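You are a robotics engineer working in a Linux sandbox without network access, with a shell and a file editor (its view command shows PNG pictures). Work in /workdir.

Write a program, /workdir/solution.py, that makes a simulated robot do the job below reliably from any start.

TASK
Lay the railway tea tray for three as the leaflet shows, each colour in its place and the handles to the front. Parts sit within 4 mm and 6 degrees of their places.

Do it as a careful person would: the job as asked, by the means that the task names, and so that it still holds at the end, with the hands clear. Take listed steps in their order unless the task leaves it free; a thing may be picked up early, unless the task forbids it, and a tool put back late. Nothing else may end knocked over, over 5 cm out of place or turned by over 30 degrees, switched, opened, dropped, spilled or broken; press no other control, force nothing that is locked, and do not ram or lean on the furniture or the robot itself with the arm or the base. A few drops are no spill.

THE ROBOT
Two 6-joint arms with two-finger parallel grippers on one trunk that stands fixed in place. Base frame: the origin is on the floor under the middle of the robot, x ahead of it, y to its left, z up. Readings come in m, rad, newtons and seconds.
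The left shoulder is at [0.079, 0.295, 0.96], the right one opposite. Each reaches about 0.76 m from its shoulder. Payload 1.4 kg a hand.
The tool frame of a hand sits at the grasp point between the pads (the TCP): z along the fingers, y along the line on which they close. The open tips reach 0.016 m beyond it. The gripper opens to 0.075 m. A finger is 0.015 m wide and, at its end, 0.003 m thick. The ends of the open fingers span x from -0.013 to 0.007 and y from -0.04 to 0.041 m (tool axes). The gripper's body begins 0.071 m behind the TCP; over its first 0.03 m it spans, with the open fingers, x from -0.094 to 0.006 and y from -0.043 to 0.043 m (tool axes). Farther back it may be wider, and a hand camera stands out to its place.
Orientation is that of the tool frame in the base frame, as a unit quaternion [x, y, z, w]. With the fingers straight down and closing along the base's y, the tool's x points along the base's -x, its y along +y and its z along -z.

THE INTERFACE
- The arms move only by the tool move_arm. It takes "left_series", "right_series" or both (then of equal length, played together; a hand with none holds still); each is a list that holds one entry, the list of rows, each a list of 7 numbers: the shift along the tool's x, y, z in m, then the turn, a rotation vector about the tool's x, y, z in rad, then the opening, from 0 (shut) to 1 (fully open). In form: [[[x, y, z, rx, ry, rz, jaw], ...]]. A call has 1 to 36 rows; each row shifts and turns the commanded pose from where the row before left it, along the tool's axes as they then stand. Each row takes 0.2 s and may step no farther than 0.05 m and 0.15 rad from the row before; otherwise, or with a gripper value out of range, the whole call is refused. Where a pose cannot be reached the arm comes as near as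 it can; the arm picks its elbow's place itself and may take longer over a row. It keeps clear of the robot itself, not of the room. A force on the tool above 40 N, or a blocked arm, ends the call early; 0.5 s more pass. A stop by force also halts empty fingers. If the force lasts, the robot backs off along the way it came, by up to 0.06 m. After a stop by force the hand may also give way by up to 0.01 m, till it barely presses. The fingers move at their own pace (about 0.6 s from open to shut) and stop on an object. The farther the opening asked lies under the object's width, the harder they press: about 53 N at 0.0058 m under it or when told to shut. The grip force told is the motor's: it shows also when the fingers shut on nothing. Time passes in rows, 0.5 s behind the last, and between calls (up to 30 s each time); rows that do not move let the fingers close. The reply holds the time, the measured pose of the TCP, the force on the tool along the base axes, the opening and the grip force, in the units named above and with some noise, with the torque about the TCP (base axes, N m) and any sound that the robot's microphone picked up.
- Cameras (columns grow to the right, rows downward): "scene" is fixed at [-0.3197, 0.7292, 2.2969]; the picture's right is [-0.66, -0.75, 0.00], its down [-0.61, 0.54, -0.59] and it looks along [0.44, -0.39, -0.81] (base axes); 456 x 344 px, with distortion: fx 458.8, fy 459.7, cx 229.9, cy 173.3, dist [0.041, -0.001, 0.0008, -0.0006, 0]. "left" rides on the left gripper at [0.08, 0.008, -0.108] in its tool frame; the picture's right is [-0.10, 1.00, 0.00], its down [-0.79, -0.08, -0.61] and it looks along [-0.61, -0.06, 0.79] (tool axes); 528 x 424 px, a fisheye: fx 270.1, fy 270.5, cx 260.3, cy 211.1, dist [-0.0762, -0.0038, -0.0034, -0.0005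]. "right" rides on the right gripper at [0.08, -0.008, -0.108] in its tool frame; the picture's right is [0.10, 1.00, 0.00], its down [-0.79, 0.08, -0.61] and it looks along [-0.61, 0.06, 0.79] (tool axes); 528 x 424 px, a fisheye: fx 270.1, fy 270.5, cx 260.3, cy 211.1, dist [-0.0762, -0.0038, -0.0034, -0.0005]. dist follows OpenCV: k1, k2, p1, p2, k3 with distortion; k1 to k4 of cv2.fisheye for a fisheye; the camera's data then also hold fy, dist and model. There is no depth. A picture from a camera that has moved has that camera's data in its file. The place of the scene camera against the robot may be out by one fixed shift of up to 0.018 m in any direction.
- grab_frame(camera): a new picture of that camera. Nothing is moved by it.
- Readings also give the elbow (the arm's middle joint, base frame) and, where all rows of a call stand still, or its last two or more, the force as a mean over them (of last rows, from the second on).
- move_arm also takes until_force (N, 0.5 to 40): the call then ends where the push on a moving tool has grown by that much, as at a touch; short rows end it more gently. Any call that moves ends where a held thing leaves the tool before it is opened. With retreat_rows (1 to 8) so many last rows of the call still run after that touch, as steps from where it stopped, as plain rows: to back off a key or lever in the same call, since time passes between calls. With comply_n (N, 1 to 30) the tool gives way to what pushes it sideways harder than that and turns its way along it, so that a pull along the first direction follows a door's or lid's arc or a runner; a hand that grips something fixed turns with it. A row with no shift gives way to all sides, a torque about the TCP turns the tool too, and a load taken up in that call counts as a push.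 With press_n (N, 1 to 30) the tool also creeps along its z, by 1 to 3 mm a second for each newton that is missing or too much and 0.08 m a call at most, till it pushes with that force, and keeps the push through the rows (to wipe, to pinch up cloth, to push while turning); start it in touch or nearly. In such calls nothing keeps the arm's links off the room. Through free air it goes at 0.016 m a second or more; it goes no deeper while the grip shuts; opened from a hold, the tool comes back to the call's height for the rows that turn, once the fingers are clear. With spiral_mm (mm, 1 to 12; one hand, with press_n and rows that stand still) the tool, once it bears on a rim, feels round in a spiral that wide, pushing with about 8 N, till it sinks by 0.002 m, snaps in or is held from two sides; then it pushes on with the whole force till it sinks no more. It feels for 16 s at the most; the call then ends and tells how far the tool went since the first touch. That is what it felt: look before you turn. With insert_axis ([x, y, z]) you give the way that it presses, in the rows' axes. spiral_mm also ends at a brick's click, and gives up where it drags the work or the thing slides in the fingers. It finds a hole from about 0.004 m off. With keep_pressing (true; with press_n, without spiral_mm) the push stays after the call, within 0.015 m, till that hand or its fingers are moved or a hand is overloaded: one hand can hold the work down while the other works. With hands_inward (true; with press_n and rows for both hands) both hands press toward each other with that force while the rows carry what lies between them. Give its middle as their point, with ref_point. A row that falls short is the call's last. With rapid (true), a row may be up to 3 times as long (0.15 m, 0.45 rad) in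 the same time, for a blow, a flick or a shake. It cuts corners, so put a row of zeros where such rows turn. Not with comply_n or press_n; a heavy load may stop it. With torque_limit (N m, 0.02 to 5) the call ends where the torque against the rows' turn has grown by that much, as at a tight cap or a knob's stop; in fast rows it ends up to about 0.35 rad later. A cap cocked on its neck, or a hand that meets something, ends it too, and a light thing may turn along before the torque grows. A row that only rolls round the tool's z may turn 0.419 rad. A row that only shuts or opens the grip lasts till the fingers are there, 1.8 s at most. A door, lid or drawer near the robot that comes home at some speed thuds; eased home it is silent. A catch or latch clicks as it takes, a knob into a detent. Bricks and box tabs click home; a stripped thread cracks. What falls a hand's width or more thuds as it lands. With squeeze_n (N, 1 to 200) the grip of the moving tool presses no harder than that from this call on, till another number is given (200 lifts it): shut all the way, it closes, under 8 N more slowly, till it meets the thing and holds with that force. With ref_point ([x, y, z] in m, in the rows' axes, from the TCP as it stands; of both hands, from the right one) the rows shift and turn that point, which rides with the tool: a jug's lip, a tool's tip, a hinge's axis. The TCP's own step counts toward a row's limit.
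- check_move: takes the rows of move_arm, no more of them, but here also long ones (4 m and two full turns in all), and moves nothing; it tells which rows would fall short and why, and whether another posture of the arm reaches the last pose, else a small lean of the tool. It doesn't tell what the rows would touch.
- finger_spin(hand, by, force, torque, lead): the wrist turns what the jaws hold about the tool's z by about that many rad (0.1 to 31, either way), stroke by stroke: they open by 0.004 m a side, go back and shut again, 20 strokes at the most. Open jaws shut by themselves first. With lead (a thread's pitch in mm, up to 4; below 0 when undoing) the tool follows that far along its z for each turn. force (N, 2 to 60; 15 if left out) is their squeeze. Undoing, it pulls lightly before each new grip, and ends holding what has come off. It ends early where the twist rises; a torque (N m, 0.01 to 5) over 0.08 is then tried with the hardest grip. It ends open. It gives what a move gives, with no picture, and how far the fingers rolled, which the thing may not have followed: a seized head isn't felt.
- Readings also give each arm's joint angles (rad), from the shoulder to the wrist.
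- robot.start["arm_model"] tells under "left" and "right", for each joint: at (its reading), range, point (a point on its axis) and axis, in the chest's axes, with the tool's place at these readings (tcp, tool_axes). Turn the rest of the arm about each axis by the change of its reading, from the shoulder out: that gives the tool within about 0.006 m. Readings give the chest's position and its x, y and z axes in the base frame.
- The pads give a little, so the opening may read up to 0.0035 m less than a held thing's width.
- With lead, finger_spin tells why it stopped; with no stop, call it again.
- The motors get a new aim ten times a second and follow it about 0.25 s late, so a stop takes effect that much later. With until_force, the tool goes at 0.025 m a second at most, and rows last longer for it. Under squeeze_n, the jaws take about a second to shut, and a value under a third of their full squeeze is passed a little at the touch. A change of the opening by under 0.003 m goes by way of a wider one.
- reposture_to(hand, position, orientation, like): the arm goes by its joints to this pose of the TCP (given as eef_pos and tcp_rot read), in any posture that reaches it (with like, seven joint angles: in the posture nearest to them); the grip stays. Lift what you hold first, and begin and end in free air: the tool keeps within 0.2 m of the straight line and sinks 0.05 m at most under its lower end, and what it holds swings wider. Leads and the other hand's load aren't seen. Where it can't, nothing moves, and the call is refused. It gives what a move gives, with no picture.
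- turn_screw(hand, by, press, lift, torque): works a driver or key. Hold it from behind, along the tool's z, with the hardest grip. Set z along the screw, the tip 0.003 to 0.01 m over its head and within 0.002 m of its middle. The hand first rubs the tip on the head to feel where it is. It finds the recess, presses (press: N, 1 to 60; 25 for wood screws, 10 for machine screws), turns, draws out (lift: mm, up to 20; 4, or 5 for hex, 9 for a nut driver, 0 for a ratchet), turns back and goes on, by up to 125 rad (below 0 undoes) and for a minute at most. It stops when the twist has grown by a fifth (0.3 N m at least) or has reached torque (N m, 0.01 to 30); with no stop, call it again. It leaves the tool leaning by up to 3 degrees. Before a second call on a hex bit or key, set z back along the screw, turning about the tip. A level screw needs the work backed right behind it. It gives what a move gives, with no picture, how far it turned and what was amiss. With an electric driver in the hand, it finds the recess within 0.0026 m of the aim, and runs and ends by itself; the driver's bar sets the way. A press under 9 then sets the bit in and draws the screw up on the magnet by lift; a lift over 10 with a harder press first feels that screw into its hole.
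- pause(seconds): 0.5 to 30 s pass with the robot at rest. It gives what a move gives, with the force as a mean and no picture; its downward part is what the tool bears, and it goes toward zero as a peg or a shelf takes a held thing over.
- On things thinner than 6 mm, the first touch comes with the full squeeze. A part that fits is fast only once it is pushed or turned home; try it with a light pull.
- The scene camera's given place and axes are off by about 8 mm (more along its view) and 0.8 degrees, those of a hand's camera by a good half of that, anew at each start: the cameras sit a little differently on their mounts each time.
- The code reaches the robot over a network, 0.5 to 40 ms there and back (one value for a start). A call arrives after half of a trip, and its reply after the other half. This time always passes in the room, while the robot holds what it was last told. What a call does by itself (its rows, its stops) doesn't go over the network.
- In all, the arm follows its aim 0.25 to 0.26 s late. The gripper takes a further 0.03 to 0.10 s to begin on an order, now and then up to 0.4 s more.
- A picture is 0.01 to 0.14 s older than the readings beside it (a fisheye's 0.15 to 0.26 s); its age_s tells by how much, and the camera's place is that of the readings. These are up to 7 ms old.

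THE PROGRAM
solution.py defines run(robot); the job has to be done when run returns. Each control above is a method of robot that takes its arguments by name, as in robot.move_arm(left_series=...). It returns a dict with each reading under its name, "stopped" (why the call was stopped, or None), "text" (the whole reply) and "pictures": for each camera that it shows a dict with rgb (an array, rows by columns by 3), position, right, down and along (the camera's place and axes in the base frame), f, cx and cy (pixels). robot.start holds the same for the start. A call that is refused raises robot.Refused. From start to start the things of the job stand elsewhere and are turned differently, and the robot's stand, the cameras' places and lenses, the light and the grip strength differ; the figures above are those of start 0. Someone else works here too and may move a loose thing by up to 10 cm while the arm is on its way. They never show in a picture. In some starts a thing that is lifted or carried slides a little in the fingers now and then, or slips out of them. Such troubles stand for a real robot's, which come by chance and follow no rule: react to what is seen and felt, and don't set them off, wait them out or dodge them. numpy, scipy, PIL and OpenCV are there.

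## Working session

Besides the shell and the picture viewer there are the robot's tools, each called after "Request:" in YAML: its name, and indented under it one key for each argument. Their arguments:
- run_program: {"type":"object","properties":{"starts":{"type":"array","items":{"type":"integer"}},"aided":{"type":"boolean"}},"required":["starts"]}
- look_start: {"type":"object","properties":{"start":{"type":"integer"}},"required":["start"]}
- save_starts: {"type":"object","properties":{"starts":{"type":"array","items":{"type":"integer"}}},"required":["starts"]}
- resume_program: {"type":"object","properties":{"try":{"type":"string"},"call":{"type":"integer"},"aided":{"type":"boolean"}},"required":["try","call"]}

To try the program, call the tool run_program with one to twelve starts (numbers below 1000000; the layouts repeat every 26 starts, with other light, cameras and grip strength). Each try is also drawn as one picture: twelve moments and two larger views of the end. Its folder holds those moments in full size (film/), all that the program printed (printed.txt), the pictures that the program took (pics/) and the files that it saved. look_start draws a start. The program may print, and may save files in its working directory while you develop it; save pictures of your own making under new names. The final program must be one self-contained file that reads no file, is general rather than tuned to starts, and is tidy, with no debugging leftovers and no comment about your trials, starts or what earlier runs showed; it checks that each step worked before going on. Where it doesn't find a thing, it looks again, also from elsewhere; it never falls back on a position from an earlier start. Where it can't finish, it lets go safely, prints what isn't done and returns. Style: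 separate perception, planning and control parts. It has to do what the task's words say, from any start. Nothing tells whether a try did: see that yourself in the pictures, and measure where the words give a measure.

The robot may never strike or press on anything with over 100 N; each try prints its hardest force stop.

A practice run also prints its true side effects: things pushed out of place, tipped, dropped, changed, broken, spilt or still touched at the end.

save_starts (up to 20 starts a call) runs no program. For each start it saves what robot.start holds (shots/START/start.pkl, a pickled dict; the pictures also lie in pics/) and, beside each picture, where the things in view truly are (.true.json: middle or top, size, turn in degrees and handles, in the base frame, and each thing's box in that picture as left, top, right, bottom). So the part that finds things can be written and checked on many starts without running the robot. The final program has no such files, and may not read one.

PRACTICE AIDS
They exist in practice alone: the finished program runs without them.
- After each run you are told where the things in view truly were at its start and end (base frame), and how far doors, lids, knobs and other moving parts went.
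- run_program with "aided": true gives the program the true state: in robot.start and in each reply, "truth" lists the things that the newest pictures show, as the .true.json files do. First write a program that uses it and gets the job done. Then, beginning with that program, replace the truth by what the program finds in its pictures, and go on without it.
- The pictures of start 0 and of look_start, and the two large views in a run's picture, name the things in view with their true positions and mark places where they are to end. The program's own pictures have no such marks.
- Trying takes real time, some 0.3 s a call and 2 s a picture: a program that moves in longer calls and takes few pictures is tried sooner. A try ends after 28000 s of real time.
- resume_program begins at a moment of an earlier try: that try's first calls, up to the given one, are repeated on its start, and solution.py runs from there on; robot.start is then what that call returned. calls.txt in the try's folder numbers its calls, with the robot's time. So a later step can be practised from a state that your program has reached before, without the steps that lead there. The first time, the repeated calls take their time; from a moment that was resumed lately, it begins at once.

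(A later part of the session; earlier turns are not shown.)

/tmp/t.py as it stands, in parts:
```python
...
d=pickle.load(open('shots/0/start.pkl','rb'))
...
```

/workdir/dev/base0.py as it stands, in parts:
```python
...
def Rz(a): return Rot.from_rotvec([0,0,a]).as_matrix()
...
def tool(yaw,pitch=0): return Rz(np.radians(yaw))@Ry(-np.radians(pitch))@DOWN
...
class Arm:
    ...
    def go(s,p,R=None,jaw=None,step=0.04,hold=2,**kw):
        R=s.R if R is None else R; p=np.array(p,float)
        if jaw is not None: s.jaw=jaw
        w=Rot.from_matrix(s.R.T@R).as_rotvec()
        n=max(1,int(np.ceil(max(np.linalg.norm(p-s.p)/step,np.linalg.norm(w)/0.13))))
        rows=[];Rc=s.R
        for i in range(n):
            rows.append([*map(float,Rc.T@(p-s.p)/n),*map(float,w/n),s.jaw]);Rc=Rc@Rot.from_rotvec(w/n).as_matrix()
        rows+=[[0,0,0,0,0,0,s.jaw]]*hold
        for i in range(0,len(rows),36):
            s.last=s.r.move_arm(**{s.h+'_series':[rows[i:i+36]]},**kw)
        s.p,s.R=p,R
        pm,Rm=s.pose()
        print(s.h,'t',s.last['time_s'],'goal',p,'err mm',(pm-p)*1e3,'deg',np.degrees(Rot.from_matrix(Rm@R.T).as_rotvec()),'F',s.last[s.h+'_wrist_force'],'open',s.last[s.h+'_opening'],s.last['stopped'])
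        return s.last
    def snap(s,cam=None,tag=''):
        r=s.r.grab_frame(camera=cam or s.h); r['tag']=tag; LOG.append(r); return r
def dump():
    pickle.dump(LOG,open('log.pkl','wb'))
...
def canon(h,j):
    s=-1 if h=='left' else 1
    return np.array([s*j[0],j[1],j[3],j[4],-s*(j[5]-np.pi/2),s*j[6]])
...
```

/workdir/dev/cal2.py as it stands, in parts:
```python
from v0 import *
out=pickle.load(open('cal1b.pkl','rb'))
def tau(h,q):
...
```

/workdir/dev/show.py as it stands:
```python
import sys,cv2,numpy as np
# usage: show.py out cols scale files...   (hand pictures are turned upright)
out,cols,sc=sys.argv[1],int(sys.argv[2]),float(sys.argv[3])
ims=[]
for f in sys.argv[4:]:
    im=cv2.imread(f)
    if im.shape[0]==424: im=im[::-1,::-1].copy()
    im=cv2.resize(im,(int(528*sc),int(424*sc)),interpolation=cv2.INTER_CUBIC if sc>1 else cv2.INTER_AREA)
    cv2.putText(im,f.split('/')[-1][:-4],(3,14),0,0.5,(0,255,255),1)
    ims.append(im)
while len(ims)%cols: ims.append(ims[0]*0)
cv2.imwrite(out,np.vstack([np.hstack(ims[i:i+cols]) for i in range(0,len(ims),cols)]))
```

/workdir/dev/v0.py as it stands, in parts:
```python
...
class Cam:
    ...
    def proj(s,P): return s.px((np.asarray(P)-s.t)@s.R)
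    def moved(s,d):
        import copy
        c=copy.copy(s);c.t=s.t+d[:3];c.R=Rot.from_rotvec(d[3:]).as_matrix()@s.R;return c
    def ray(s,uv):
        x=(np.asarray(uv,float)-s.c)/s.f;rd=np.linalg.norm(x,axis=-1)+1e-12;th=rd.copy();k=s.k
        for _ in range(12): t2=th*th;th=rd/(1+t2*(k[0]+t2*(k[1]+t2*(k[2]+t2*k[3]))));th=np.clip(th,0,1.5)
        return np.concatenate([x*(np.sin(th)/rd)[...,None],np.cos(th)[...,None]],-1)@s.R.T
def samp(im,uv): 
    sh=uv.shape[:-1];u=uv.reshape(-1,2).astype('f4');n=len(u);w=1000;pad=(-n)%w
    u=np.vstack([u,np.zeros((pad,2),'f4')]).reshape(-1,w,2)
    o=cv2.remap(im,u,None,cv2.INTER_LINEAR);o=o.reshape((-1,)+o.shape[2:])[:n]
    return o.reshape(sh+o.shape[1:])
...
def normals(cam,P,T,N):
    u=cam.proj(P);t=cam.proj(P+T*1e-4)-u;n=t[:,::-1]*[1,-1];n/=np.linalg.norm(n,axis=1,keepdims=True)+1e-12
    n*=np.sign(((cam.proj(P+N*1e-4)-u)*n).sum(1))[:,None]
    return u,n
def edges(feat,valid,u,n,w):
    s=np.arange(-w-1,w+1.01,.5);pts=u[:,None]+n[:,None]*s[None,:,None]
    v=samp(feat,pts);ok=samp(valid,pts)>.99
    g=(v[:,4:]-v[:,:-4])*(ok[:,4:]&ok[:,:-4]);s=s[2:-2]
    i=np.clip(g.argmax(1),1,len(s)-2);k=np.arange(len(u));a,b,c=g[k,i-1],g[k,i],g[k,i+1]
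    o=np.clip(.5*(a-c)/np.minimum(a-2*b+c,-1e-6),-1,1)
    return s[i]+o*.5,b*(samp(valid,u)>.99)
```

```bash
cd /workdir/dev; cat > traym.py <<'E'
from v0 import *
from scipy.optimize import least_squares
out=pickle.load(open('cal1b.pkl','rb'))
e=np.eye(3)
def line(a,b,lo,hi,sgn,cond,dz=0):
    def f(x,eye):
        u=np.linspace(lo,hi,15)[:,None];P=u*e[a]+x[0]*e[b]+x[1]*e[2]+x[2]*u*e[b]+x[3]*u*e[2]
        return P,np.tile(e[a],(15,1)),np.tile(sgn*e[b]+dz*e[2],(15,1)),np.full(15,cond(eye))
    return f
def circ(near,sg=1):
    def f(x,eye):
        a=np.linspace(0,2*np.pi,36,endpoint=False);N=np.stack([np.cos(a),np.sin(a),0*a],1);P=x[:3]+x[3]*N
        v=eye-P;v/=np.linalg.norm(v,axis=1,keepdims=True)
        return P,np.cross(e[2],N),N*sg,(v*N).sum(1)*near>.12
    return f
M=[]
for a,b,h,l in((1,0,.098,.135),(0,1,.145,.09)):
    for s in(-1,1):
        M.append((f'top{b}{s}',line(a,b,-l,l,s,lambda eye,b=b,s=s,h=h:eye[b]*s<h-.01,1),[s*h,.026,0,0],'g'))
        M.append((f'bot{b}{s}',line(a,b,-l,l,s,lambda eye,b=b,s=s,h=h:eye[b]*s>h+.01,-1),[s*h,0,0,0],'g'))
M+=[('lab',line(1,0,.025,.105,1,lambda e:True),[.042,.018,0,0],'g'),('lab',line(1,0,.025,.105,-1,lambda e:True),[.069,.018,0,0],'g'),('lab',line(0,1,.045,.065,1,lambda e:True),[.019,.018,0,0],'g'),('lab',line(0,1,.045,.065,-1,lambda e:True),[.11,.018,0,0],'g')]
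for c in([-.027,.092],[-.027,0],[-.027,-.092],[.052,-.046]):
    M+=[('near',circ(1),c+[.018,.029],'c'),('far',circ(-1),c+[.018,.029],'r'),('floor',circ(-1,-1),c+[.01,.028],'b')]
for s in(7,15):
  V=[r for r in out[s,'left']+out[s,'right'] if r['n']>80]
  for r in V:
    im=cv2.GaussianBlur(r['cam'].rgb.astype('f4'),(0,0),.6);r['f']=dict(g=im[...,1].copy(),r=im[...,0].copy(),b=im[...,2].copy(),c=im[...,0]-im[...,2])
  for name,f,x,k in M:
    x=np.array(x,float)
    for w in(3,2,1.5):
        Js=[];ds=[]
        for r in V:
            cam=r['cam'];o=r['tray']*[1,1,0]+[0,0,.74];P,T,N,m=f(x,cam.t-o)
            if not m.any(): continue
            u,n=normals(cam,P+o,T,N);d,g=edges(r['f'][k],r['valid'],u,n,w);m=m&(g>3)
            Js.append(np.stack([((cam.proj(f(x+1e-5*a,cam.t-o)[0]+o)-u)*n).sum(1)/1e-5 for a in np.eye(4)],1)[m]);ds.append(d[m])
        if not Js: break
        J=np.vstack(Js);d=np.concatenate(ds);dx=0*x
        for it in range(6):
            W=1/(1+((d-J@dx)/.5)**2);dx=np.linalg.solve(J.T@(J*W[:,None])+np.diag([1,1,1e9,1e9] if name=='lab' else [1]*4),J.T@(W*d))
        x+=dx
    if Js and len(d): print(s,name,len(d),np.round(x*1e3,1),'%.2f'%np.median(abs(d-J@dx)))
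E
python3 traym.py
cd ..; sed -i 's/^        print(s.h,/        log(s.h,/; s/^LOG=\[\]/LOG=[]\ndef log(*a): print(*a,file=open("log.txt","a"))/' dev/base0.py
cat dev/base0.py - > solution.py <<'E'
def run(robot):
    L=Arm(robot,'left');R=Arm(robot,'right')
    for A,s in((L,1),(R,-1)):
        A.go([0.45,0.36*s,1.10],tool(0,65))
        for j in(1,.8,.6,.4,.2,.05,1):
            r=A.go(A.p,jaw=j,hold=5);g=A.snap();g['move']=r
        for k in range(3):
            r=A.go(A.p+[0,-.02*s,.015],tool(-s*3*k,68+k*3),hold=3);g=A.snap();g['move']=r
    L.go([0.42,0.2,1.05],Rz(-1.2)@tool(0,45))
    for yaw in(-90,-45,0,45,90,130):
        r=R.go([0.45,-0.05,0.93],tool(yaw,0),hold=3);g=L.snap(tag='other');g['move']=r
    dump()
E
```

```text
7 top0-1 96 [-98.5  23.7  -2.6 -15. ] 0.15
7 bot0-1 844 [-98.6   1.7   0.9  -4.4] 0.13
7 top01 985 [99.2 24.5  2.2 -3.4] 0.24
7 top1-1 664 [-146.4   24.2    0.8    7.2] 0.14
7 bot1-1 299 [-146.9    4.1    1.2    8. ] 0.12
7 top11 692 [145.8  23.9  -2.6   7.6] 0.14
7 bot11 253 [145.8   2.9   1.    8.2] 0.17
7 lab 1036 [42.1 18.2  0.   0. ] 0.10
7 lab 991 [68.3 18.6 -0.  -0. ] 0.09
7 lab 1067 [19.7 18.5 -0.   0. ] 0.13
7 lab 956 [110.6  18.4  -0.    0. ] 0.09
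7 near 1007 [-26.5  92.4  16.6  28.8] 0.16
7 far 1200 [-26.3  92.5  16.4  29.4] 0.10
7 floor 1183 [-25.8  92.3  11.   27.8] 0.19
7 near 1034 [-26.3  -0.2  16.9  29. ] 0.15
7 far 1254 [-26.1  -0.1  16.6  29.4] 0.11
7 floor 1231 [-25.9  -0.2  11.4  27.5] 0.17
7 near 1016 [-26.2 -92.8  17.2  29. ] 0.16
7 far 1215 [-26.2 -92.7  16.8  29.4] 0.11
7 floor 1200 [-25.9 -92.6  11.5  27.6] 0.22
7 near 1065 [ 52.2 -46.5  18.   29. ] 0.13
7 far 1222 [ 52.1 -46.4  17.5  29.4] 0.11
7 floor 1212 [ 52.6 -46.4  12.2  27.3] 0.18
15 top0-1 168 [-98.7  23.4  -2.4  -7.4] 0.19
15 bot0-1 759 [-98.5   2.3   0.4  -5.3] 0.11
15 top01 943 [98.5 25.6 -0.5 -2.9] 0.16
15 top1-1 660 [-146.1   25.     2.3    5.9] 0.17
15 bot1-1 234 [-146.6    4.4    2.2    8.9] 0.11
15 top11 681 [145.8  24.1  -1.7   7.2] 0.17
15 bot11 210 [145.5   2.8   1.4   8.5] 0.11
15 lab 1020 [42.  18.5  0.   0. ] 0.11
15 lab 1010 [68.2 18.8 -0.  -0. ] 0.10
15 lab 1051 [19.8 18.8  0.   0. ] 0.14
15 lab 961 [110.5  18.9  -0.    0. ] 0.11
15 near 956 [-26.5  92.4  17.2  28.9] 0.18
15 far 1200 [-26.3  92.4  16.7  29.5] 0.12
15 floor 1184 [-26.   92.2  11.6  27.7] 0.20
15 near 989 [-26.3  -0.1  17.4  28.9] 0.17
15 far 1224 [-26.1  -0.1  17.   29.5] 0.13
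15 floor 1211 [-25.9  -0.2  11.9  27.6] 0.20
15 near 983 [-26.2 -92.7  17.6  28.8] 0.15
15 far 1195 [-26.1 -92.6  17.3  29.4] 0.13
15 floor 1186 [-25.8 -92.6  12.   27.7] 0.21
15 near 1036 [ 52.2 -46.3  18.3  28.9] 0.13
15 far 1164 [ 52.1 -46.3  17.8  29.5] 0.13
15 floor 1159 [ 52.5 -46.3  12.6  27.4] 0.17
```

Request:
run_program:
  starts: [1,7,15]

```text
start 1: the program ran to its end; ended at 54 s after 55 calls; force stops 0; side effects: none; picture: runs/006_start1/film.png
truly, at the start (base frame, m): silver glass holder middle [0.435, -0.253, 0.768], turned 157.0 degrees; tea glass middle [0.569, 0.261, 0.786], turned 134.0 degrees; green tea infuser middle [0.329, 0.276, 0.773], turned -32.0 degrees; brass glass holder middle [0.424, 0.357, 0.768], turned 12.0 degrees; tea glass middle [0.724, 0.309, 0.786], turned -142.0 degrees; black tea infuser middle [0.56, -0.299, 0.773], turned 37.0 degrees; copper glass holder middle [0.407, -0.422, 0.768], turned 88.0 degrees; tea glass middle [0.548, -0.182, 0.786], turned -61.0 degrees; red tea infuser middle [0.313, 0.168, 0.773], turned 144.0 degrees; sugar pot middle [0.315, -0.149, 0.766], turned 179.0 degrees; sugar pot lid middle [0.694, 0.442, 0.756], turned -153.0 degrees; well tray middle [0.47, 0.05, 0.753], turned -90.0 degrees
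truly, at the end (base frame, m): silver glass holder middle [0.435, -0.253, 0.768], turned 157.0 degrees; tea glass middle [0.569, 0.261, 0.786], turned 134.0 degrees; green tea infuser middle [0.329, 0.276, 0.773], turned -32.0 degrees; brass glass holder middle [0.424, 0.357, 0.768], turned 12.0 degrees; tea glass middle [0.724, 0.309, 0.786], turned -142.0 degrees; black tea infuser middle [0.56, -0.299, 0.773], turned 37.0 degrees; copper glass holder middle [0.407, -0.422, 0.768], turned 88.0 degrees; tea glass middle [0.548, -0.182, 0.786], turned -61.0 degrees; red tea infuser middle [0.313, 0.168, 0.773], turned 144.0 degrees; sugar pot middle [0.315, -0.149, 0.766], turned 179.0 degrees; sugar pot lid middle [0.694, 0.442, 0.756], turned -153.0 degrees; well tray middle [0.47, 0.05, 0.753], turned -90.0 degrees; leaflet middle [0.788, 0.027, 0.873], turned -92.0 degrees

start 7: the program ran to its end; ended at 54 s after 55 calls; force stops 0; side effects: none; picture: runs/006_start7/film.png
truly, at the start (base frame, m): silver glass holder middle [0.354, -0.161, 0.768], turned -9.0 degrees; tea glass middle [0.366, 0.034, 0.786], turned 64.0 degrees; green tea infuser middle [0.567, 0.472, 0.773], turned -45.0 degrees; brass glass holder middle [0.399, 0.301, 0.768], turned -97.0 degrees; tea glass middle [0.642, 0.339, 0.786], turned -33.0 degrees; black tea infuser middle [0.752, -0.397, 0.773], turned -166.0 degrees; copper glass holder middle [0.332, -0.279, 0.768], turned -169.0 degrees; tea glass middle [0.478, -0.241, 0.786], turned 61.0 degrees; red tea infuser middle [0.433, 0.451, 0.773], turned 145.0 degrees; sugar pot middle [0.426, -0.336, 0.766], turned -56.0 degrees; sugar pot lid middle [0.42, 0.195, 0.756], turned -6.0 degrees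; well tray middle [0.52, 0.0, 0.753], turned -90.0 degrees
truly, at the end (base frame, m): silver glass holder middle [0.354, -0.161, 0.768], turned -9.0 degrees; tea glass middle [0.366, 0.034, 0.786], turned 64.0 degrees; green tea infuser middle [0.567, 0.472, 0.773], turned -45.0 degrees; brass glass holder middle [0.399, 0.301, 0.768], turned -97.0 degrees; tea glass middle [0.642, 0.339, 0.786], turned -33.0 degrees; black tea infuser middle [0.752, -0.397, 0.773], turned -166.0 degrees; copper glass holder middle [0.332, -0.279, 0.768], turned -169.0 degrees; tea glass middle [0.478, -0.241, 0.786], turned 61.0 degrees; red tea infuser middle [0.433, 0.451, 0.773], turned 145.0 degrees; sugar pot middle [0.426, -0.336, 0.766], turned -56.0 degrees; sugar pot lid middle [0.42, 0.195, 0.756], turned -6.0 degrees; well tray middle [0.52, 0.0, 0.753], turned -90.0 degrees; leaflet middle [0.767, -0.02, 0.873], turned -90.0 degrees

start 15: the program ran to its end; ended at 56 s after 55 calls; force stops 0; side effects: none; picture: runs/006_start15/film.png
truly, at the start (base frame, m): silver glass holder middle [0.486, -0.236, 0.768], turned -2.0 degrees; tea glass middle [0.64, 0.322, 0.786], turned 107.0 degrees; green tea infuser middle [0.348, 0.345, 0.773], turned -97.0 degrees; brass glass holder middle [0.323, 0.241, 0.768], turned -163.0 degrees; tea glass middle [0.574, 0.218, 0.786], turned -88.0 degrees; black tea infuser middle [0.595, -0.29, 0.773], turned 160.0 degrees; copper glass holder middle [0.497, -0.384, 0.768], turned -83.0 degrees; tea glass middle [0.278, -0.296, 0.786], turned -59.0 degrees; red tea infuser middle [0.453, 0.244, 0.773], turned 58.0 degrees; sugar pot middle [0.316, -0.481, 0.766], turned -143.0 degrees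; sugar pot lid middle [0.452, 0.438, 0.756], turned 101.0 degrees; well tray middle [0.42, 0.0, 0.753], turned -90.0 degrees
truly, at the end (base frame, m): silver glass holder middle [0.486, -0.236, 0.768], turned -2.0 degrees; tea glass middle [0.64, 0.322, 0.786], turned 107.0 degrees; green tea infuser middle [0.348, 0.345, 0.773], turned -97.0 degrees; brass glass holder middle [0.323, 0.241, 0.768], turned -163.0 degrees; tea glass middle [0.574, 0.218, 0.786], turned -88.0 degrees; black tea infuser middle [0.595, -0.29, 0.773], turned 160.0 degrees; copper glass holder middle [0.497, -0.384, 0.768], turned -83.0 degrees; tea glass middle [0.278, -0.296, 0.786], turned -59.0 degrees; red tea infuser middle [0.453, 0.244, 0.773], turned 58.0 degrees; sugar pot middle [0.316, -0.481, 0.766], turned -143.0 degrees; sugar pot lid middle [0.452, 0.438, 0.756], turned 101.0 degrees; well tray middle [0.42, 0.0, 0.753], turned -90.0 degrees; leaflet middle [0.729, 0.017, 0.873], turned -89.0 degrees
```

```bash
cd /workdir
F=$(ls runs/006_start7/pics/*left.png | sed -n '2p;4p;7p;12,17p'); python3 dev/show.py view/a.png 3 1 $F
```

```text
(no output)
```

View /workdir/view/a.png

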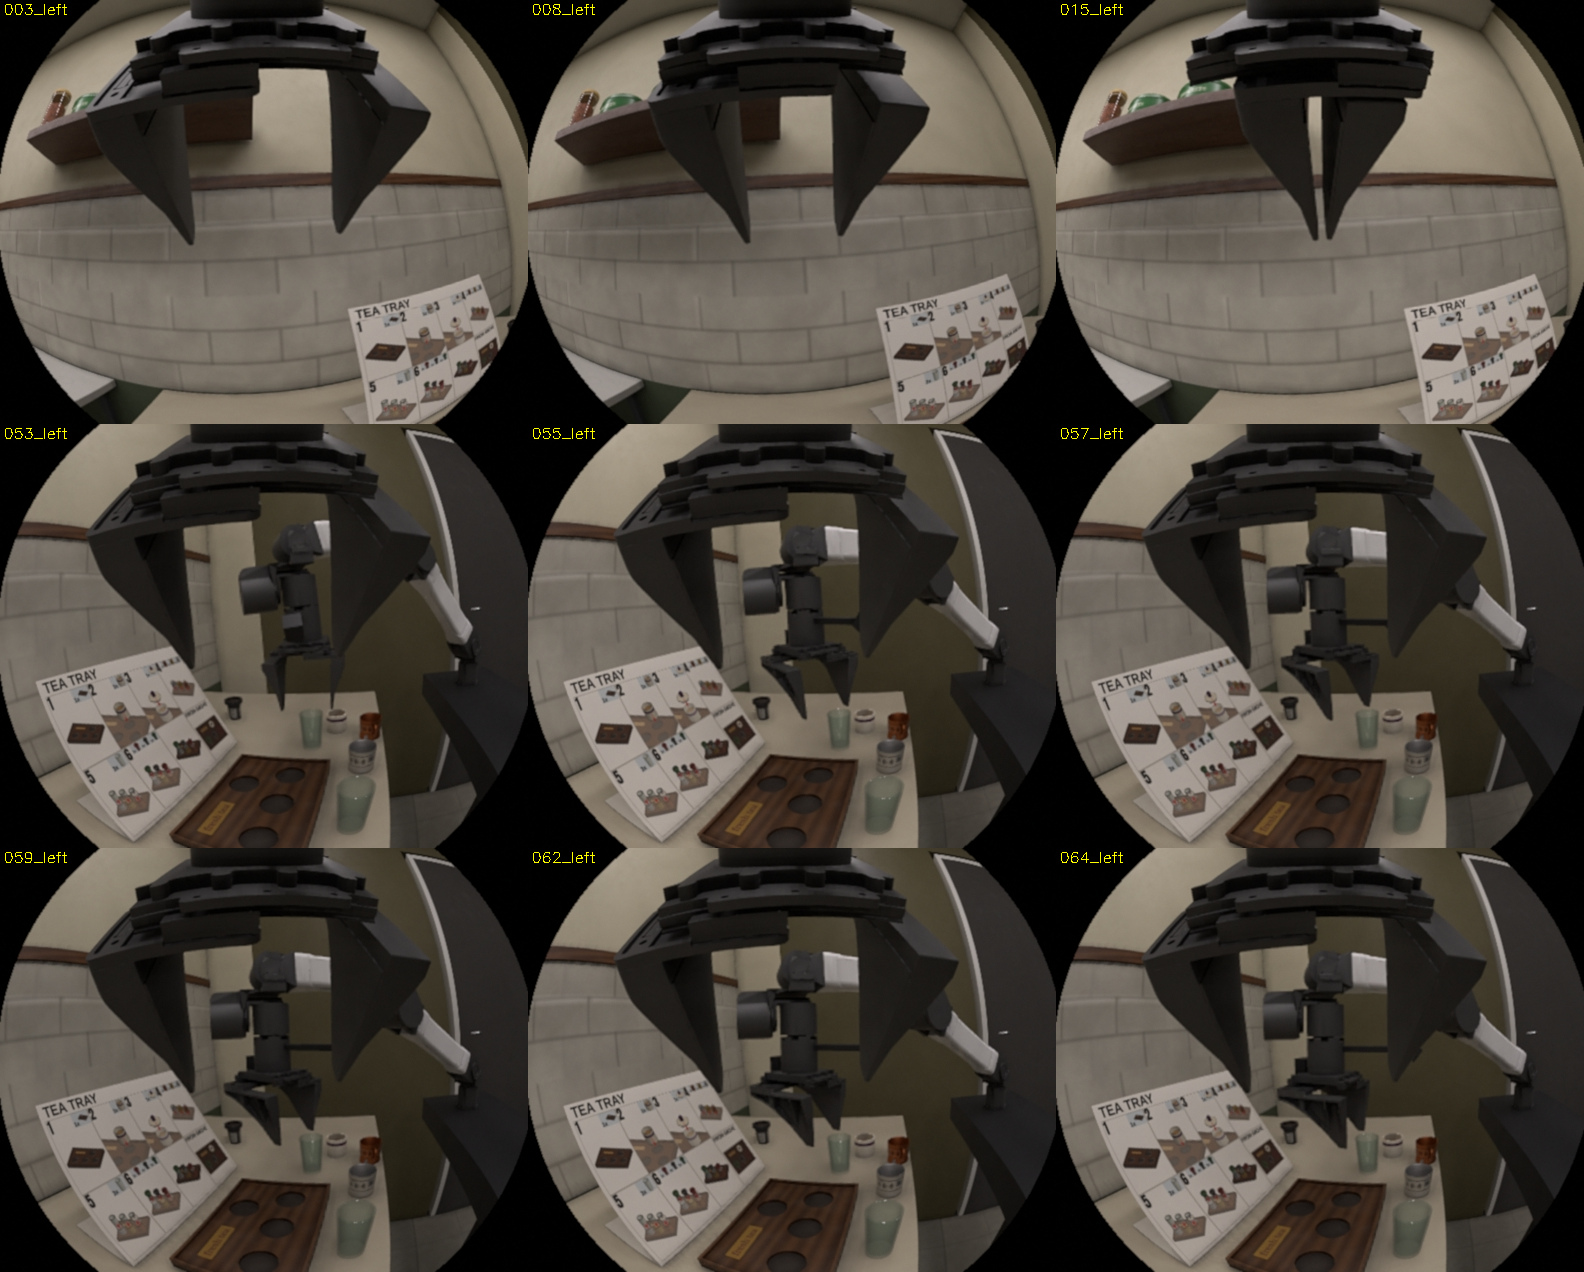

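```bash
cd /workdir/dev; python3 -c "
from v0 import *
L=pickle.load(open('../runs/006_start7/log.pkl','rb'))
print([l for l in L[-2]['move']['text'].split('\n') if not l.startswith(('left_','right_','chest'))], list(L[-2]['move'].keys())[:4], L[-2]['move']['stopped'])
print([r['move']['left_opening'] for r in L[:7]])
ims=[]
for i in(0,4):
    im=L[i]['pictures']['left']['rgb'][::-1,::-1,::-1][:260,70:450]
    im=cv2.resize((255*(im/255.)**.6).astype('u1'),None,fx=2,fy=2,interpolation=cv2.INTER_CUBIC);ims.append(im)
cv2.imwrite('../view/a.png',np.hstack(ims))
"
```

```text
['time_s: 52.9', 'right hand out of reach, approached as far as the arm can: row 2 (row 2: joint 4 at its end (1 is at the shoulder); short by 0.002 m and 0.052 rad)', "right joints allow a turn about the tool's z of: [1.222, 0.0]"] ['stopped', 'text', 'time_s', 'left_eef_pos'] None
[0.075, 0.0599, 0.0449, 0.0299, 0.0151, 0.004, 0.0749]
```

View /workdir/view/a.png

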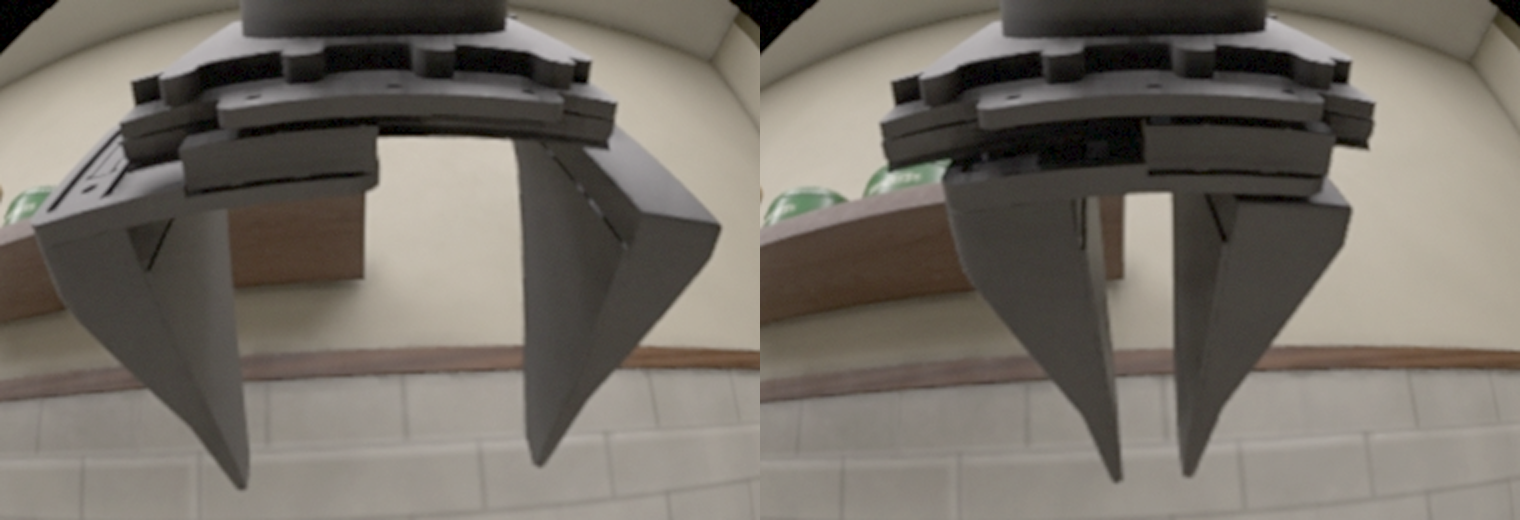

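```bash
cd /workdir/dev; cat > fing.py <<'E'
from v0 import *
from scipy.optimize import least_squares
MT={(1,'left'):[-1.8,-4.2,-0.5,1.2,-12.5,-12.1],(1,'right'):[3.8,-1.8,-10.3,-3.6,-1.8,15.6],(7,'left'):[-1.5,-1.1,4.7,6.1,-1.8,-14.5],(7,'right'):[4.4,-2.3,-5.2,-5.4,2.9,-14.3],(15,'left'):[-3.8,5.9,.8,-1.3,-6.1,18.9],(15,'right'):[-1.3,8,-3.8,-5.4,-9.9,-.5]}
def nominal(h,p):
    s=1 if h=='left' else -1;d=pickle.load(open('../shots/0/start.pkl','rb'))
    c=Cam(p);c0=Cam(d['pictures'][h]);m=d['arm_model'][h];R=np.array(m['tool_axes']).T
    c.R=R.T@c0.R;c.t=R.T@(c0.t-m['tcp']-[0,0,.96]);return c
if __name__=='__main__':
    for h in('left','right'):
        A=[]
        for s in range(26):
            d=pickle.load(open(f'../shots/{s}/start.pkl','rb'));c0=Cam(d['pictures'][h]);R=Rot.from_quat(d[h+'_tcp_rot']).as_matrix();m=d['arm_model'][h];R2=np.array(m['tool_axes']).T
            A.append(np.r_[R.T@(c0.t-d[h+'_eef_pos']),(R.T@c0.R).T.ravel(),R2.T@(c0.t-m['tcp']-[0,0,.96]),(R2.T@c0.R).T.ravel()])
        print(np.mean(A,0).reshape(2,-1),np.std(A,0).reshape(2,-1))
    L=pickle.load(open('../runs/006_start7/log.pkl','rb'))
    c=nominal('left',L[0]['pictures']['left']).moved(np.array(MT[7,'left'])*1e-3)
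    un=lambda p:np.array([527-(70+(p[0]-.5)/2),423-(p[1]-.5)/2])
    for s,A,B in((1,[(246,489),(238,487),(190,422),(68,305),(33,230),(377,187),(377,127)],[(362,481),(355,481),(322,410),(205,275),(185,180),(570,190),(574,135)]),(-1,[(535,466),(543,466),(590,400),(712,258),(720,228),(640,213),(628,247)],[(425,477),(433,477),(460,408),(585,240),(591,208),(478,200),(466,242)])):
        for a,b in zip(A,B):
            r=least_squares(lambda x:np.r_[c.proj(x+[0,s*.0375,0])-un(a),c.proj(x+[0,s*.0075,0])-un(b)],np.zeros(3));print(s,np.round(r.x*1e3,1),np.round(r.fun,1))
    for s,a in((1,(228,212)),(1,(248,470)),(-1,(517,142)),(-1,(526,445))):
        d=c.ray(un(a));print(s,np.round((c.t+d*(s*.0375-c.t[1])/d[1])*1e3,1))
E
python3 fing.py
```

```text
[[ 0.0798  0.0076 -0.108  -0.0975  0.9952 -0.     -0.7869 -0.0771 -0.6122 -0.6093 -0.0597  0.7907]
 [ 0.0799  0.0077 -0.108  -0.0973  0.9953 -0.0001 -0.7869 -0.077  -0.6122 -0.6093 -0.0595  0.7907]] [[0.0008 0.0007 0.0003 0.001  0.0001 0.0011 0.0006 0.001  0.0008 0.0007 0.001  0.0006]
 [0.0008 0.0007 0.0002 0.0008 0.0001 0.0008 0.0005 0.0009 0.0007 0.0007 0.0007 0.0005]]
[[ 0.0798 -0.0078 -0.1076  0.0979  0.9952  0.     -0.7867  0.0774 -0.6124 -0.6095  0.06    0.7905]
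 [ 0.0796 -0.0077 -0.1076  0.0976  0.9952 -0.     -0.7869  0.0772 -0.6123 -0.6094  0.0598  0.7906]] [[0.0005 0.0005 0.0003 0.0011 0.0001 0.001  0.0006 0.0012 0.0007 0.0007 0.0009 0.0006]
 [0.0005 0.0005 0.0002 0.0008 0.0001 0.0009 0.0005 0.0009 0.0007 0.0007 0.0007 0.0005]]
1 [ 6.8  1.1 12. ] [ 0.   0.5 -0.  -0.5]
1 [ 7.4  2.8 10.4] [-0. -0.  0.  0.]
1 [  5.5   8.5 -14.9] [ 0.1  0.8 -0.1 -0.8]
1 [  3.2  26.2 -50.7] [ 0.4  1.8 -0.2 -1.7]
1 [  7.3  24.4 -71.5] [ 1.   2.8 -0.5 -2.5]
1 [  7.4 -33.8 -67.9] [ 0.   0.4  0.  -0.5]
1 [  4.7 -34.  -76.9] [ 0.   0.4  0.1 -0.4]
-1 [ 4.9 -0.2 14.2] [-0.1 -0.6  0.   0.5]
-1 [ 5.7 -2.1 13.3] [-0.  -0.5  0.   0.5]
-1 [  8.8  -5.4 -17.5] [-0.  -0.2  0.   0.2]
-1 [  5.4 -24.7 -56.8] [-0.2  1.2  0.1 -1.1]
-1 [  4.6 -24.7 -63.4] [-0.1  0.4  0.  -0.3]
-1 [  4.4  -4.9 -63.6] [-0.   0.2  0.  -0.2]
-1 [  6.5  -3.1 -57. ] [ 0.  -0.5  0.   0.5]
1 [-35.9  37.5 -42.8]
1 [ 3.5 37.5  8.7]
-1 [-55.1 -37.5 -51.6]
-1 [ -3.8 -37.5  16. ]
```

```bash
mkdir -p /workdir/src; cd /workdir/src; cat > a_geometry.py <<'E'
"""Lays the railway tea tray as its leaflet shows.

The hand cameras are first calibrated on the tray and on their own fingers.
Each part is then found, gripped, measured in the hand and lowered into its
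seat, and the result is checked in a picture before the next part is fetched.

Parts of the file: geometry, the things of the job, the arm, perception,
planning, control and the job itself. Lengths are in m and angles in rad.
"""
import itertools
from dataclasses import dataclass, field

import cv2
import numpy as np
from scipy.optimize import linear_sum_assignment
from scipy.spatial.transform import Rotation

# ---------------------------------------------------------------------------
# Geometry: poses are 4 x 4 matrices
# ---------------------------------------------------------------------------

X, Y, Z = np.eye(3)
DEG = np.pi / 180


def pose(position=(0, 0, 0), turn=(0, 0, 0)):
    """The pose with this position and this rotation vector."""
    result = np.eye(4)
    result[:3, :3] = cv2.Rodrigues(np.array(turn, float))[0]
    result[:3, 3] = position
    return result


def turned(axis, angle):
    return pose(turn=axis * angle)


def inverse(frame):
    result = np.eye(4)
    result[:3, :3] = frame[:3, :3].T
    result[:3, 3] = -frame[:3, 3] @ frame[:3, :3]
    return result


def carry(frame, points):
    """Points given in a frame, expressed in that frame's parent."""
    return np.asarray(points) @ frame[:3, :3].T + frame[:3, 3]


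def turn_of(frame):
    return Rotation.from_matrix(frame[:3, :3]).as_rotvec()


def yaw_of(frame):
    return np.arctan2(frame[1, 0] - frame[0, 1], frame[0, 0] + frame[1, 1])


def tilt_of(frame):
    return np.arccos(np.clip(frame[2, 2], -1, 1))


def length(vectors):
    return np.linalg.norm(vectors, axis=-1)


def unit(vectors):
    return vectors / (length(vectors)[..., None] + 1e-12)


def wrapped(angle):
    return (angle + np.pi) % (2 * np.pi) - np.pi


def between(start, end, share):
    """The pose that lies this share of the straight way from start to end."""
    result = start @ pose(turn=share * turn_of(inverse(start) @ end))
    result[:3, 3] += share * (end - start)[:3, 3]
    return result


def spokes(count):
    """Level unit vectors, evenly spread over a full turn."""
    angles = np.linspace(0, 2 * np.pi, count, endpoint=False)
    return np.stack([np.cos(angles), np.sin(angles), 0 * angles], axis=1)


E
cat > c_arm.py <<'E'
# ---------------------------------------------------------------------------
# The arm: kinematics, and how the real arm departs from them
# ---------------------------------------------------------------------------

SIDES = {"left": 1, "right": -1}
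UPPER_ARM = 0.264
FOREARM = np.array([0.245, 0, 0.06])
WRIST = 0.074
SHOULDER = 0.02
LINKS = [(0, 0, 0), SHOULDER * X, UPPER_ARM * Z, FOREARM, WRIST * X, (0, 0, 0)]
JOINT_AXES = [Z, Y, Y, Y, Z, X]
JOINT_LOW = np.array([-2.58, -1.535, 0.035, -1.535, -1.535, -2.059])
JOINT_HIGH = np.array([2.58, 2.059, 3.054, 1.535, 1.535, 2.059])
TOOL = pose((0.1663, 0, -0.044), Y * np.pi / 2)
FULL_OPENING = 0.075
BACKLASH = np.array([0.0027, 0.0005, 0, 0.0002, 0.001, 0.001])


def arm_base(side):
    return np.array([0.06, 0.3 * SIDES[side], 0.96])


def tool_pose(side, joints):
    result = pose(arm_base(side))
    for link, axis, angle in zip(LINKS, JOINT_AXES, joints):
        result = result @ pose(link, axis * angle)
    return result @ TOOL


def joints_for(side, tools):
    """The joint angles for one or many tool poses; NaN where the arm is too short."""
    hand = tools @ inverse(TOOL)
    x, y, z = np.moveaxis(hand[..., :3, 3] - arm_base(side), -1, 0)
    swing = np.arctan2(y, x)
    cos, sin = np.cos(swing)[..., None], np.sin(swing)[..., None]
    ahead = cos * hand[..., 0, :3] + sin * hand[..., 1, :3]
    aside = cos * hand[..., 1, :3] - sin * hand[..., 0, :3]
    pitch = np.arctan2(-hand[..., 2, 0], ahead[..., 0])
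    yaw = np.arcsin(np.clip(aside[..., 0], -1, 1))
    roll = np.arctan2(-aside[..., 2], aside[..., 1])
    out = np.hypot(x, y) - SHOULDER - WRIST * np.cos(pitch)
    up = z + WRIST * np.sin(pitch)
    fore = length(FOREARM)
    stretch = (out ** 2 + up ** 2 - UPPER_ARM ** 2 - fore ** 2) / (2 * UPPER_ARM * fore)
    bend = np.arccos(np.where(np.abs(stretch) <= 1, stretch, np.nan))
    lift = np.arctan2(out, up) - np.arctan2(fore * np.sin(bend), UPPER_ARM + fore * stretch)
    elbow = bend + np.arctan2(FOREARM[2], FOREARM[0])
    return np.stack([swing, lift, elbow, pitch - lift - elbow + np.pi / 2, yaw, roll], axis=-1)


def camera_mount(side):
    """The hand camera's pose in the tool frame, as designed."""
    position = np.array([0.0798, 0.0077 * SIDES[side], -0.1078])
    along = unit(np.array([-0.6094, -0.0598 * SIDES[side], 0.7906]))
    right = unit(np.cross(along, Z))
    mount = pose(position)
    mount[:3, :3] = np.stack([right, np.cross(along, right), along], axis=1)
    return mount


class ArmErrors:
    """Turns what the motors read into where the tool and its camera really are.

    The values are the shift and turn of the camera on its mount, an offset for
    each joint, the shift and lean of the arm's base, and the sag of the wrist.
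    """
    USUAL = np.array([0] * 12 + [0, 0, -0.004, 0, -0.02, 0.012])
    SPREAD = np.array([0.006] * 3 + [0.012] * 3 + [0.008, 0.015, 0.015, 0.045, 0.03, 0.02]
                      + [0.01] * 3 + [0.004, 0.008, 0.004])

    def __init__(self, side, values=USUAL):
        self.side = side
        self.values = np.array(values, float)
        shift, turn = self.values[:3], self.values[3:6]
        self.designed_mount = camera_mount(side)
        self.mount = pose(turn=turn) @ self.designed_mount
        self.mount[:3, 3] = self.designed_mount[:3, 3] + shift
        base = arm_base(side)
        self.footing = pose(base + self.values[12:15], [*self.values[15:17], 0]) @ pose(-base)

    def true_joints(self, joints, heading):
        """The angles of the links; heading tells which way each motor last turned."""
        result = joints + self.values[6:12] - BACKLASH * heading
        result[3] += self.values[17] * np.sin(joints[1:4].sum())
        return result

    def true_tool(self, joints, heading):
        return self.footing @ tool_pose(self.side, self.true_joints(joints, heading))

    def motor_joints(self, tools):
        """The readings at which the tool really has these poses, backlash aside."""
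        result = joints_for(self.side, inverse(self.footing) @ tools) - self.values[6:12]
        result[..., 3] -= self.values[17] * np.sin(result[..., 1:4].sum(axis=-1))
        return result


E
cd ../dev; cat > chk.py <<'E'
exec(open('../src/a_geometry.py').read());exec(open('../src/c_arm.py').read())
import pickle,base0
np.set_printoptions(precision=2,suppress=True,linewidth=170)
print(camera_mount('left'))
for s in(1,7,15):
  L=pickle.load(open(f'../runs/005_start{s}/log.pkl','rb'))
  for h in SIDES:
    A=[]
    for r in L:
        if h not in r['pictures']: continue
        p=r['pictures'][h];C=pose(p['position']);C[:3,:3]=np.array([p['right'],p['down'],p['along']]).T
        m=r['move'];T=pose(m[h+'_eef_pos'],Rotation.from_quat(m[h+'_tcp_rot']).as_rotvec());q=base0.canon(h,m[h+'_joint angles'])
        D=inverse(T)@C@inverse(camera_mount(h))
        A.append(np.r_[D[:3,3],turn_of(D),joints_for(h,C@inverse(camera_mount(h)))-q,(tool_pose(h,q)-T)[:3,3]]*1e3)
    print(np.mean(A,0),'\n   ',np.std(A,0))
E
python3 chk.py
```

```text
[[-0.1  -0.79 -0.61  0.08]
 [ 1.   -0.08 -0.06  0.01]
 [ 0.   -0.61  0.79 -0.11]
 [ 0.    0.    0.    1.  ]]
[  -0.55   -0.17    0.04    0.94    0.83   -1.13   -0.41    3.72   -5.84    2.89   -0.99   -1.63 -466.11  302.56  -20.5 ] 
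    [ 0.42  0.5   0.22  0.95  1.2   0.85  0.91  1.25  3.07  2.04  0.74  0.89 72.02 76.45 33.8 ]
[  -0.15    0.08    0.4    -0.28    1.33   -0.15    0.67    3.53   -4.41    2.73    0.33    0.39 -423.19 -355.92  -38.53] 
    [ 0.29  0.22  0.17  1.45  0.87  0.86  0.85  1.43  3.07  1.84  0.76  0.7  70.88 80.49 32.62]
[  -0.53    0.58    0.1    -0.99    0.      0.81    0.92    3.47   -5.85    2.31    0.98    1.83 -458.43  312.17  -41.6 ] 
    [ 0.4   0.62  0.17  0.94  1.31  0.73  0.64  1.52  2.87  1.67  0.67  0.77 70.14 63.81 26.32]
[  -0.02    0.27    0.07   -0.04   -0.68    0.81    1.37   -0.77    1.57   -2.04   -0.6     2.07 -468.98 -299.6   -44.74] 
    [ 0.44  0.24  0.17  1.49  0.89  0.8   0.58  0.92  1.31  0.94  0.78  0.7  74.99 74.75 33.51]
[  -0.65    0.33    0.07   -0.84   -0.08   -0.36    0.29    3.37   -4.99    1.41    1.11    0.13 -416.33  371.01  -18.12] 
    [ 0.26  0.61  0.2   0.8   1.14  0.81  0.73  1.29  2.36  1.62  0.61  0.95 74.77 73.6  36.12]
[  -0.25    0.22    0.15   -0.14   -0.28   -0.34    1.09    0.71   -0.67   -0.99   -0.43    0.5  -424.27 -343.97  -14.61] 
    [ 0.38  0.33  0.16  0.93  0.82  0.75  0.58  0.81  0.85  0.78  0.62  0.81 76.05 85.09 39.3 ]
```

```bash
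cd /workdir/dev; python3 - <<'E'
s=open('../src/c_arm.py').read()
s=s.replace("[-2.58, -1.535, 0.035, -1.535","[-2.58, -1.535, -1.535, -1.535").replace("2.059, 3.054, 1.535","2.059, 1.483, 1.535")
s=s.replace("elbow = bend + np.arctan2(FOREARM[2], FOREARM[0])","elbow = bend + STRAIGHT_ELBOW").replace("pitch - lift - elbow + np.pi / 2,","pitch - lift - elbow,")
s=s.replace("WRIST = 0.074","STRAIGHT_ELBOW = -np.arctan2(FOREARM[0], FOREARM[2])\nWRIST = 0.074").replace("np.sin(joints[1:4].sum())","np.cos(joints[1:4].sum())").replace("np.sin(result[..., 1:4]","np.cos(result[..., 1:4]")
open('../src/c_arm.py','w').write(s)
E
cat > chk2.py <<'E'
exec(open('../src/a_geometry.py').read());exec(open('../src/c_arm.py').read())
import pickle,base0
from v0 import Cam
from scipy.optimize import least_squares
np.set_printoptions(precision=2,suppress=True,linewidth=170)
out=pickle.load(open('cal1b.pkl','rb'))
for (s,h),res in out.items():
  for mode in('cam','tcp','joints','mix'):
    D=[];Tp=None
    for r in res:
        m=r['move'];C0=pose(r['cam0'].t);C0[:3,:3]=r['cam0'].R;C=pose(r['tray']+(r['cam'].t-r['tray'])/1.005);C[:3,:3]=r['cam'].R
        T=pose(m[h+'_eef_pos'],Rotation.from_quat(m[h+'_tcp_rot']).as_rotvec());qj=base0.canon(h,m[h+'_joint angles'])-[0,0,np.pi/2,0,0,0]
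        M=C0@inverse(camera_mount(h));M[:3,3]=T[:3,3]
        q=dict(cam=joints_for(h,C0@inverse(camera_mount(h))),tcp=joints_for(h,T),joints=qj,mix=joints_for(h,M))[mode]
        if Tp is not None and r['n']>80: D.append((q,np.tanh((joints_for(h,T)-joints_for(h,between(T,Tp,.15)))/.004),C))
        Tp=T
    def f(x,pri=True):
        E=ArmErrors(h,x);o=[]
        for q,hd,C in D:
            d=inverse(C)@E.true_tool(q,np.nan_to_num(hd))@E.mount;o.append(np.r_[carry(d,[0,0,.15])-[0,0,.15],turn_of(d)*.4]*1e3)
        return np.r_[np.ravel(o)/.3,(x-E.USUAL)/E.SPREAD] if pri else np.array(o)
    x=least_squares(f,ArmErrors.USUAL,x_scale=ArmErrors.SPREAD).x
    print(s,h,mode,f(x,0).std(0), x*1e3 if mode=='cam' else '')
E
python3 chk2.py
```

```text
1 left cam [0.31 0.27 0.36 0.48 0.33 0.3 ] [ -0.99  -3.35  -3.4    1.51 -12.94  -6.26  -3.24   4.85  -7.76  33.32  19.6  -21.9    4.07   0.78 -10.12   2.58 -11.32   1.77]
1 left tcp [0.26 0.24 0.37 0.64 0.31 0.34] 
1 left joints [0.31 0.34 0.4  0.57 0.39 0.4 ] 
1 left mix [0.26 0.23 0.36 0.48 0.33 0.3 ] 
1 right cam [0.42 0.28 0.5  0.38 0.58 0.39] [  3.89  -2.66 -13.94  -3.53  -2.92   9.13  -0.86   9.24  -2.49  16.65  12.18  22.05   2.2   -4.14  -5.6   -7.5  -14.74  -1.91]
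1 right tcp [0.38 0.27 0.49 0.48 0.59 0.51] 
1 right joints [0.44 0.39 0.57 0.59 0.58 0.45] 
1 right mix [0.38 0.28 0.49 0.38 0.58 0.38] 
7 left cam [0.34 0.35 0.37 0.46 0.43 0.26] [ -1.83   0.07   3.99   6.37  -2.71  -5.34   6.44  14.63  -5.61 -44.74 -30.48 -14.56 -15.65   5.54  -5.77   3.21 -20.58   0.93]
7 left tcp [0.32 0.34 0.43 0.62 0.63 0.33] 
7 left joints [0.39 0.45 0.43 0.51 0.55 0.27] 
7 left mix [0.31 0.35 0.39 0.47 0.43 0.26] 
7 right cam [0.47 0.39 0.42 0.44 0.52 0.37] [  3.18  -1.08  -5.53  -5.15   1.78  -7.24   3.14  10.    -4.11  55.19  -9.26 -21.32  10.3   -0.03  -6.59  -4.81 -15.47   0.66]
7 right tcp [0.46 0.4  0.39 0.6  0.66 0.44] 
7 right joints [0.49 0.5  0.39 0.54 0.59 0.4 ] 
7 right mix [0.46 0.39 0.39 0.45 0.52 0.37] 
15 left cam [0.4  0.35 0.43 0.49 0.4  0.25] [ -3.3    4.47   0.69  -0.78  -7.6    6.47  -7.83   9.42  10.07  12.94  41.37  24.39   2.07  -3.56  -4.27  -0.77 -20.55   0.35]
15 left tcp [0.39 0.36 0.44 0.51 0.55 0.44] 
15 left joints [0.44 0.39 0.5  0.58 0.49 0.39] 
15 left mix [0.38 0.35 0.42 0.49 0.4  0.25] 
15 right cam [0.32 0.41 0.42 0.41 0.48 0.47] [ -2.17   7.65  -6.79  -5.5  -11.14  -3.71  -2.78   9.82  -0.31 -52.37  13.33   0.03 -14.02  -3.8   -2.25  -4.5  -17.5   -1.17]
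15 right tcp [0.31 0.43 0.43 0.45 0.57 0.59] 
15 right joints [0.29 0.46 0.45 0.45 0.67 0.46] 
15 right mix [0.3  0.42 0.43 0.41 0.48 0.47] 
```

```bash
cd /workdir/dev; cat > chk3.py <<'E'
from v0 import *
out=pickle.load(open('cal1b.pkl','rb'))
ims=[]
for (s,h),res in out.items():
    A=[]
    for r in res[:30]:
        P=r['tray']+np.array([[.0,.17,-.013],[0,-.17,-.013],[.06,.03,.005]]);uv=r['cam'].proj(P);v=samp(cv2.blur(r['cam'].rgb.astype('f4'),(3,3)),uv);v[samp(r['valid'],uv)<1]=np.nan;A.append(v)
    print(s,h,np.nanpercentile(np.array(A)[:,:2],[10,50,90],axis=0).round().reshape(3,-1).tolist())
    if h=='left': S=[]
    y,x=np.meshgrid(np.arange(.9,-.9,-.004),np.arange(1.2,.1,-.004))
    for r in res:
        uv=r['cam'].proj(np.stack([x,y,x*0+.74],-1));im=samp(r['cam'].rgb,uv).astype('f4');im[samp(r['valid'],uv)<1]=np.nan;S.append(im)
    if h=='right': ims.append(np.clip(np.nan_to_num(np.nanmedian(S,0))*1.5,0,255).astype('u1')[...,::-1])
cv2.imwrite('../view/a.png',np.hstack(ims))
E
python3 chk3.py 2>/dev/null
```

```text
1 left [[126.0, 110.0, 90.0, 41.0, 25.0, 13.0], [141.0, 123.0, 102.0, 83.0, 64.0, 47.0], [152.0, 133.0, 109.0, 118.0, 104.0, 85.0]]
1 right [[17.0, 8.0, 4.0, 81.0, 75.0, 63.0], [67.0, 55.0, 44.0, 90.0, 83.0, 70.0], [120.0, 109.0, 93.0, 107.0, 98.0, 84.0]]
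7 left [[125.0, 114.0, 99.0, 40.0, 24.0, 15.0], [131.0, 121.0, 105.0, 67.0, 51.0, 39.0], [144.0, 132.0, 115.0, 117.0, 106.0, 92.0]]
7 right [[24.0, 13.0, 7.0, 114.0, 105.0, 92.0], [73.0, 55.0, 45.0, 128.0, 119.0, 105.0], [160.0, 149.0, 131.0, 138.0, 128.0, 114.0]]
15 left [[123.0, 116.0, 94.0, 40.0, 27.0, 14.0], [139.0, 132.0, 107.0, 56.0, 42.0, 28.0], [151.0, 145.0, 117.0, 107.0, 101.0, 82.0]]
15 right [[20.0, 13.0, 7.0, 96.0, 99.0, 85.0], [80.0, 75.0, 61.0, 111.0, 114.0, 98.0], [126.0, 129.0, 111.0, 128.0, 133.0, 115.0]]
```

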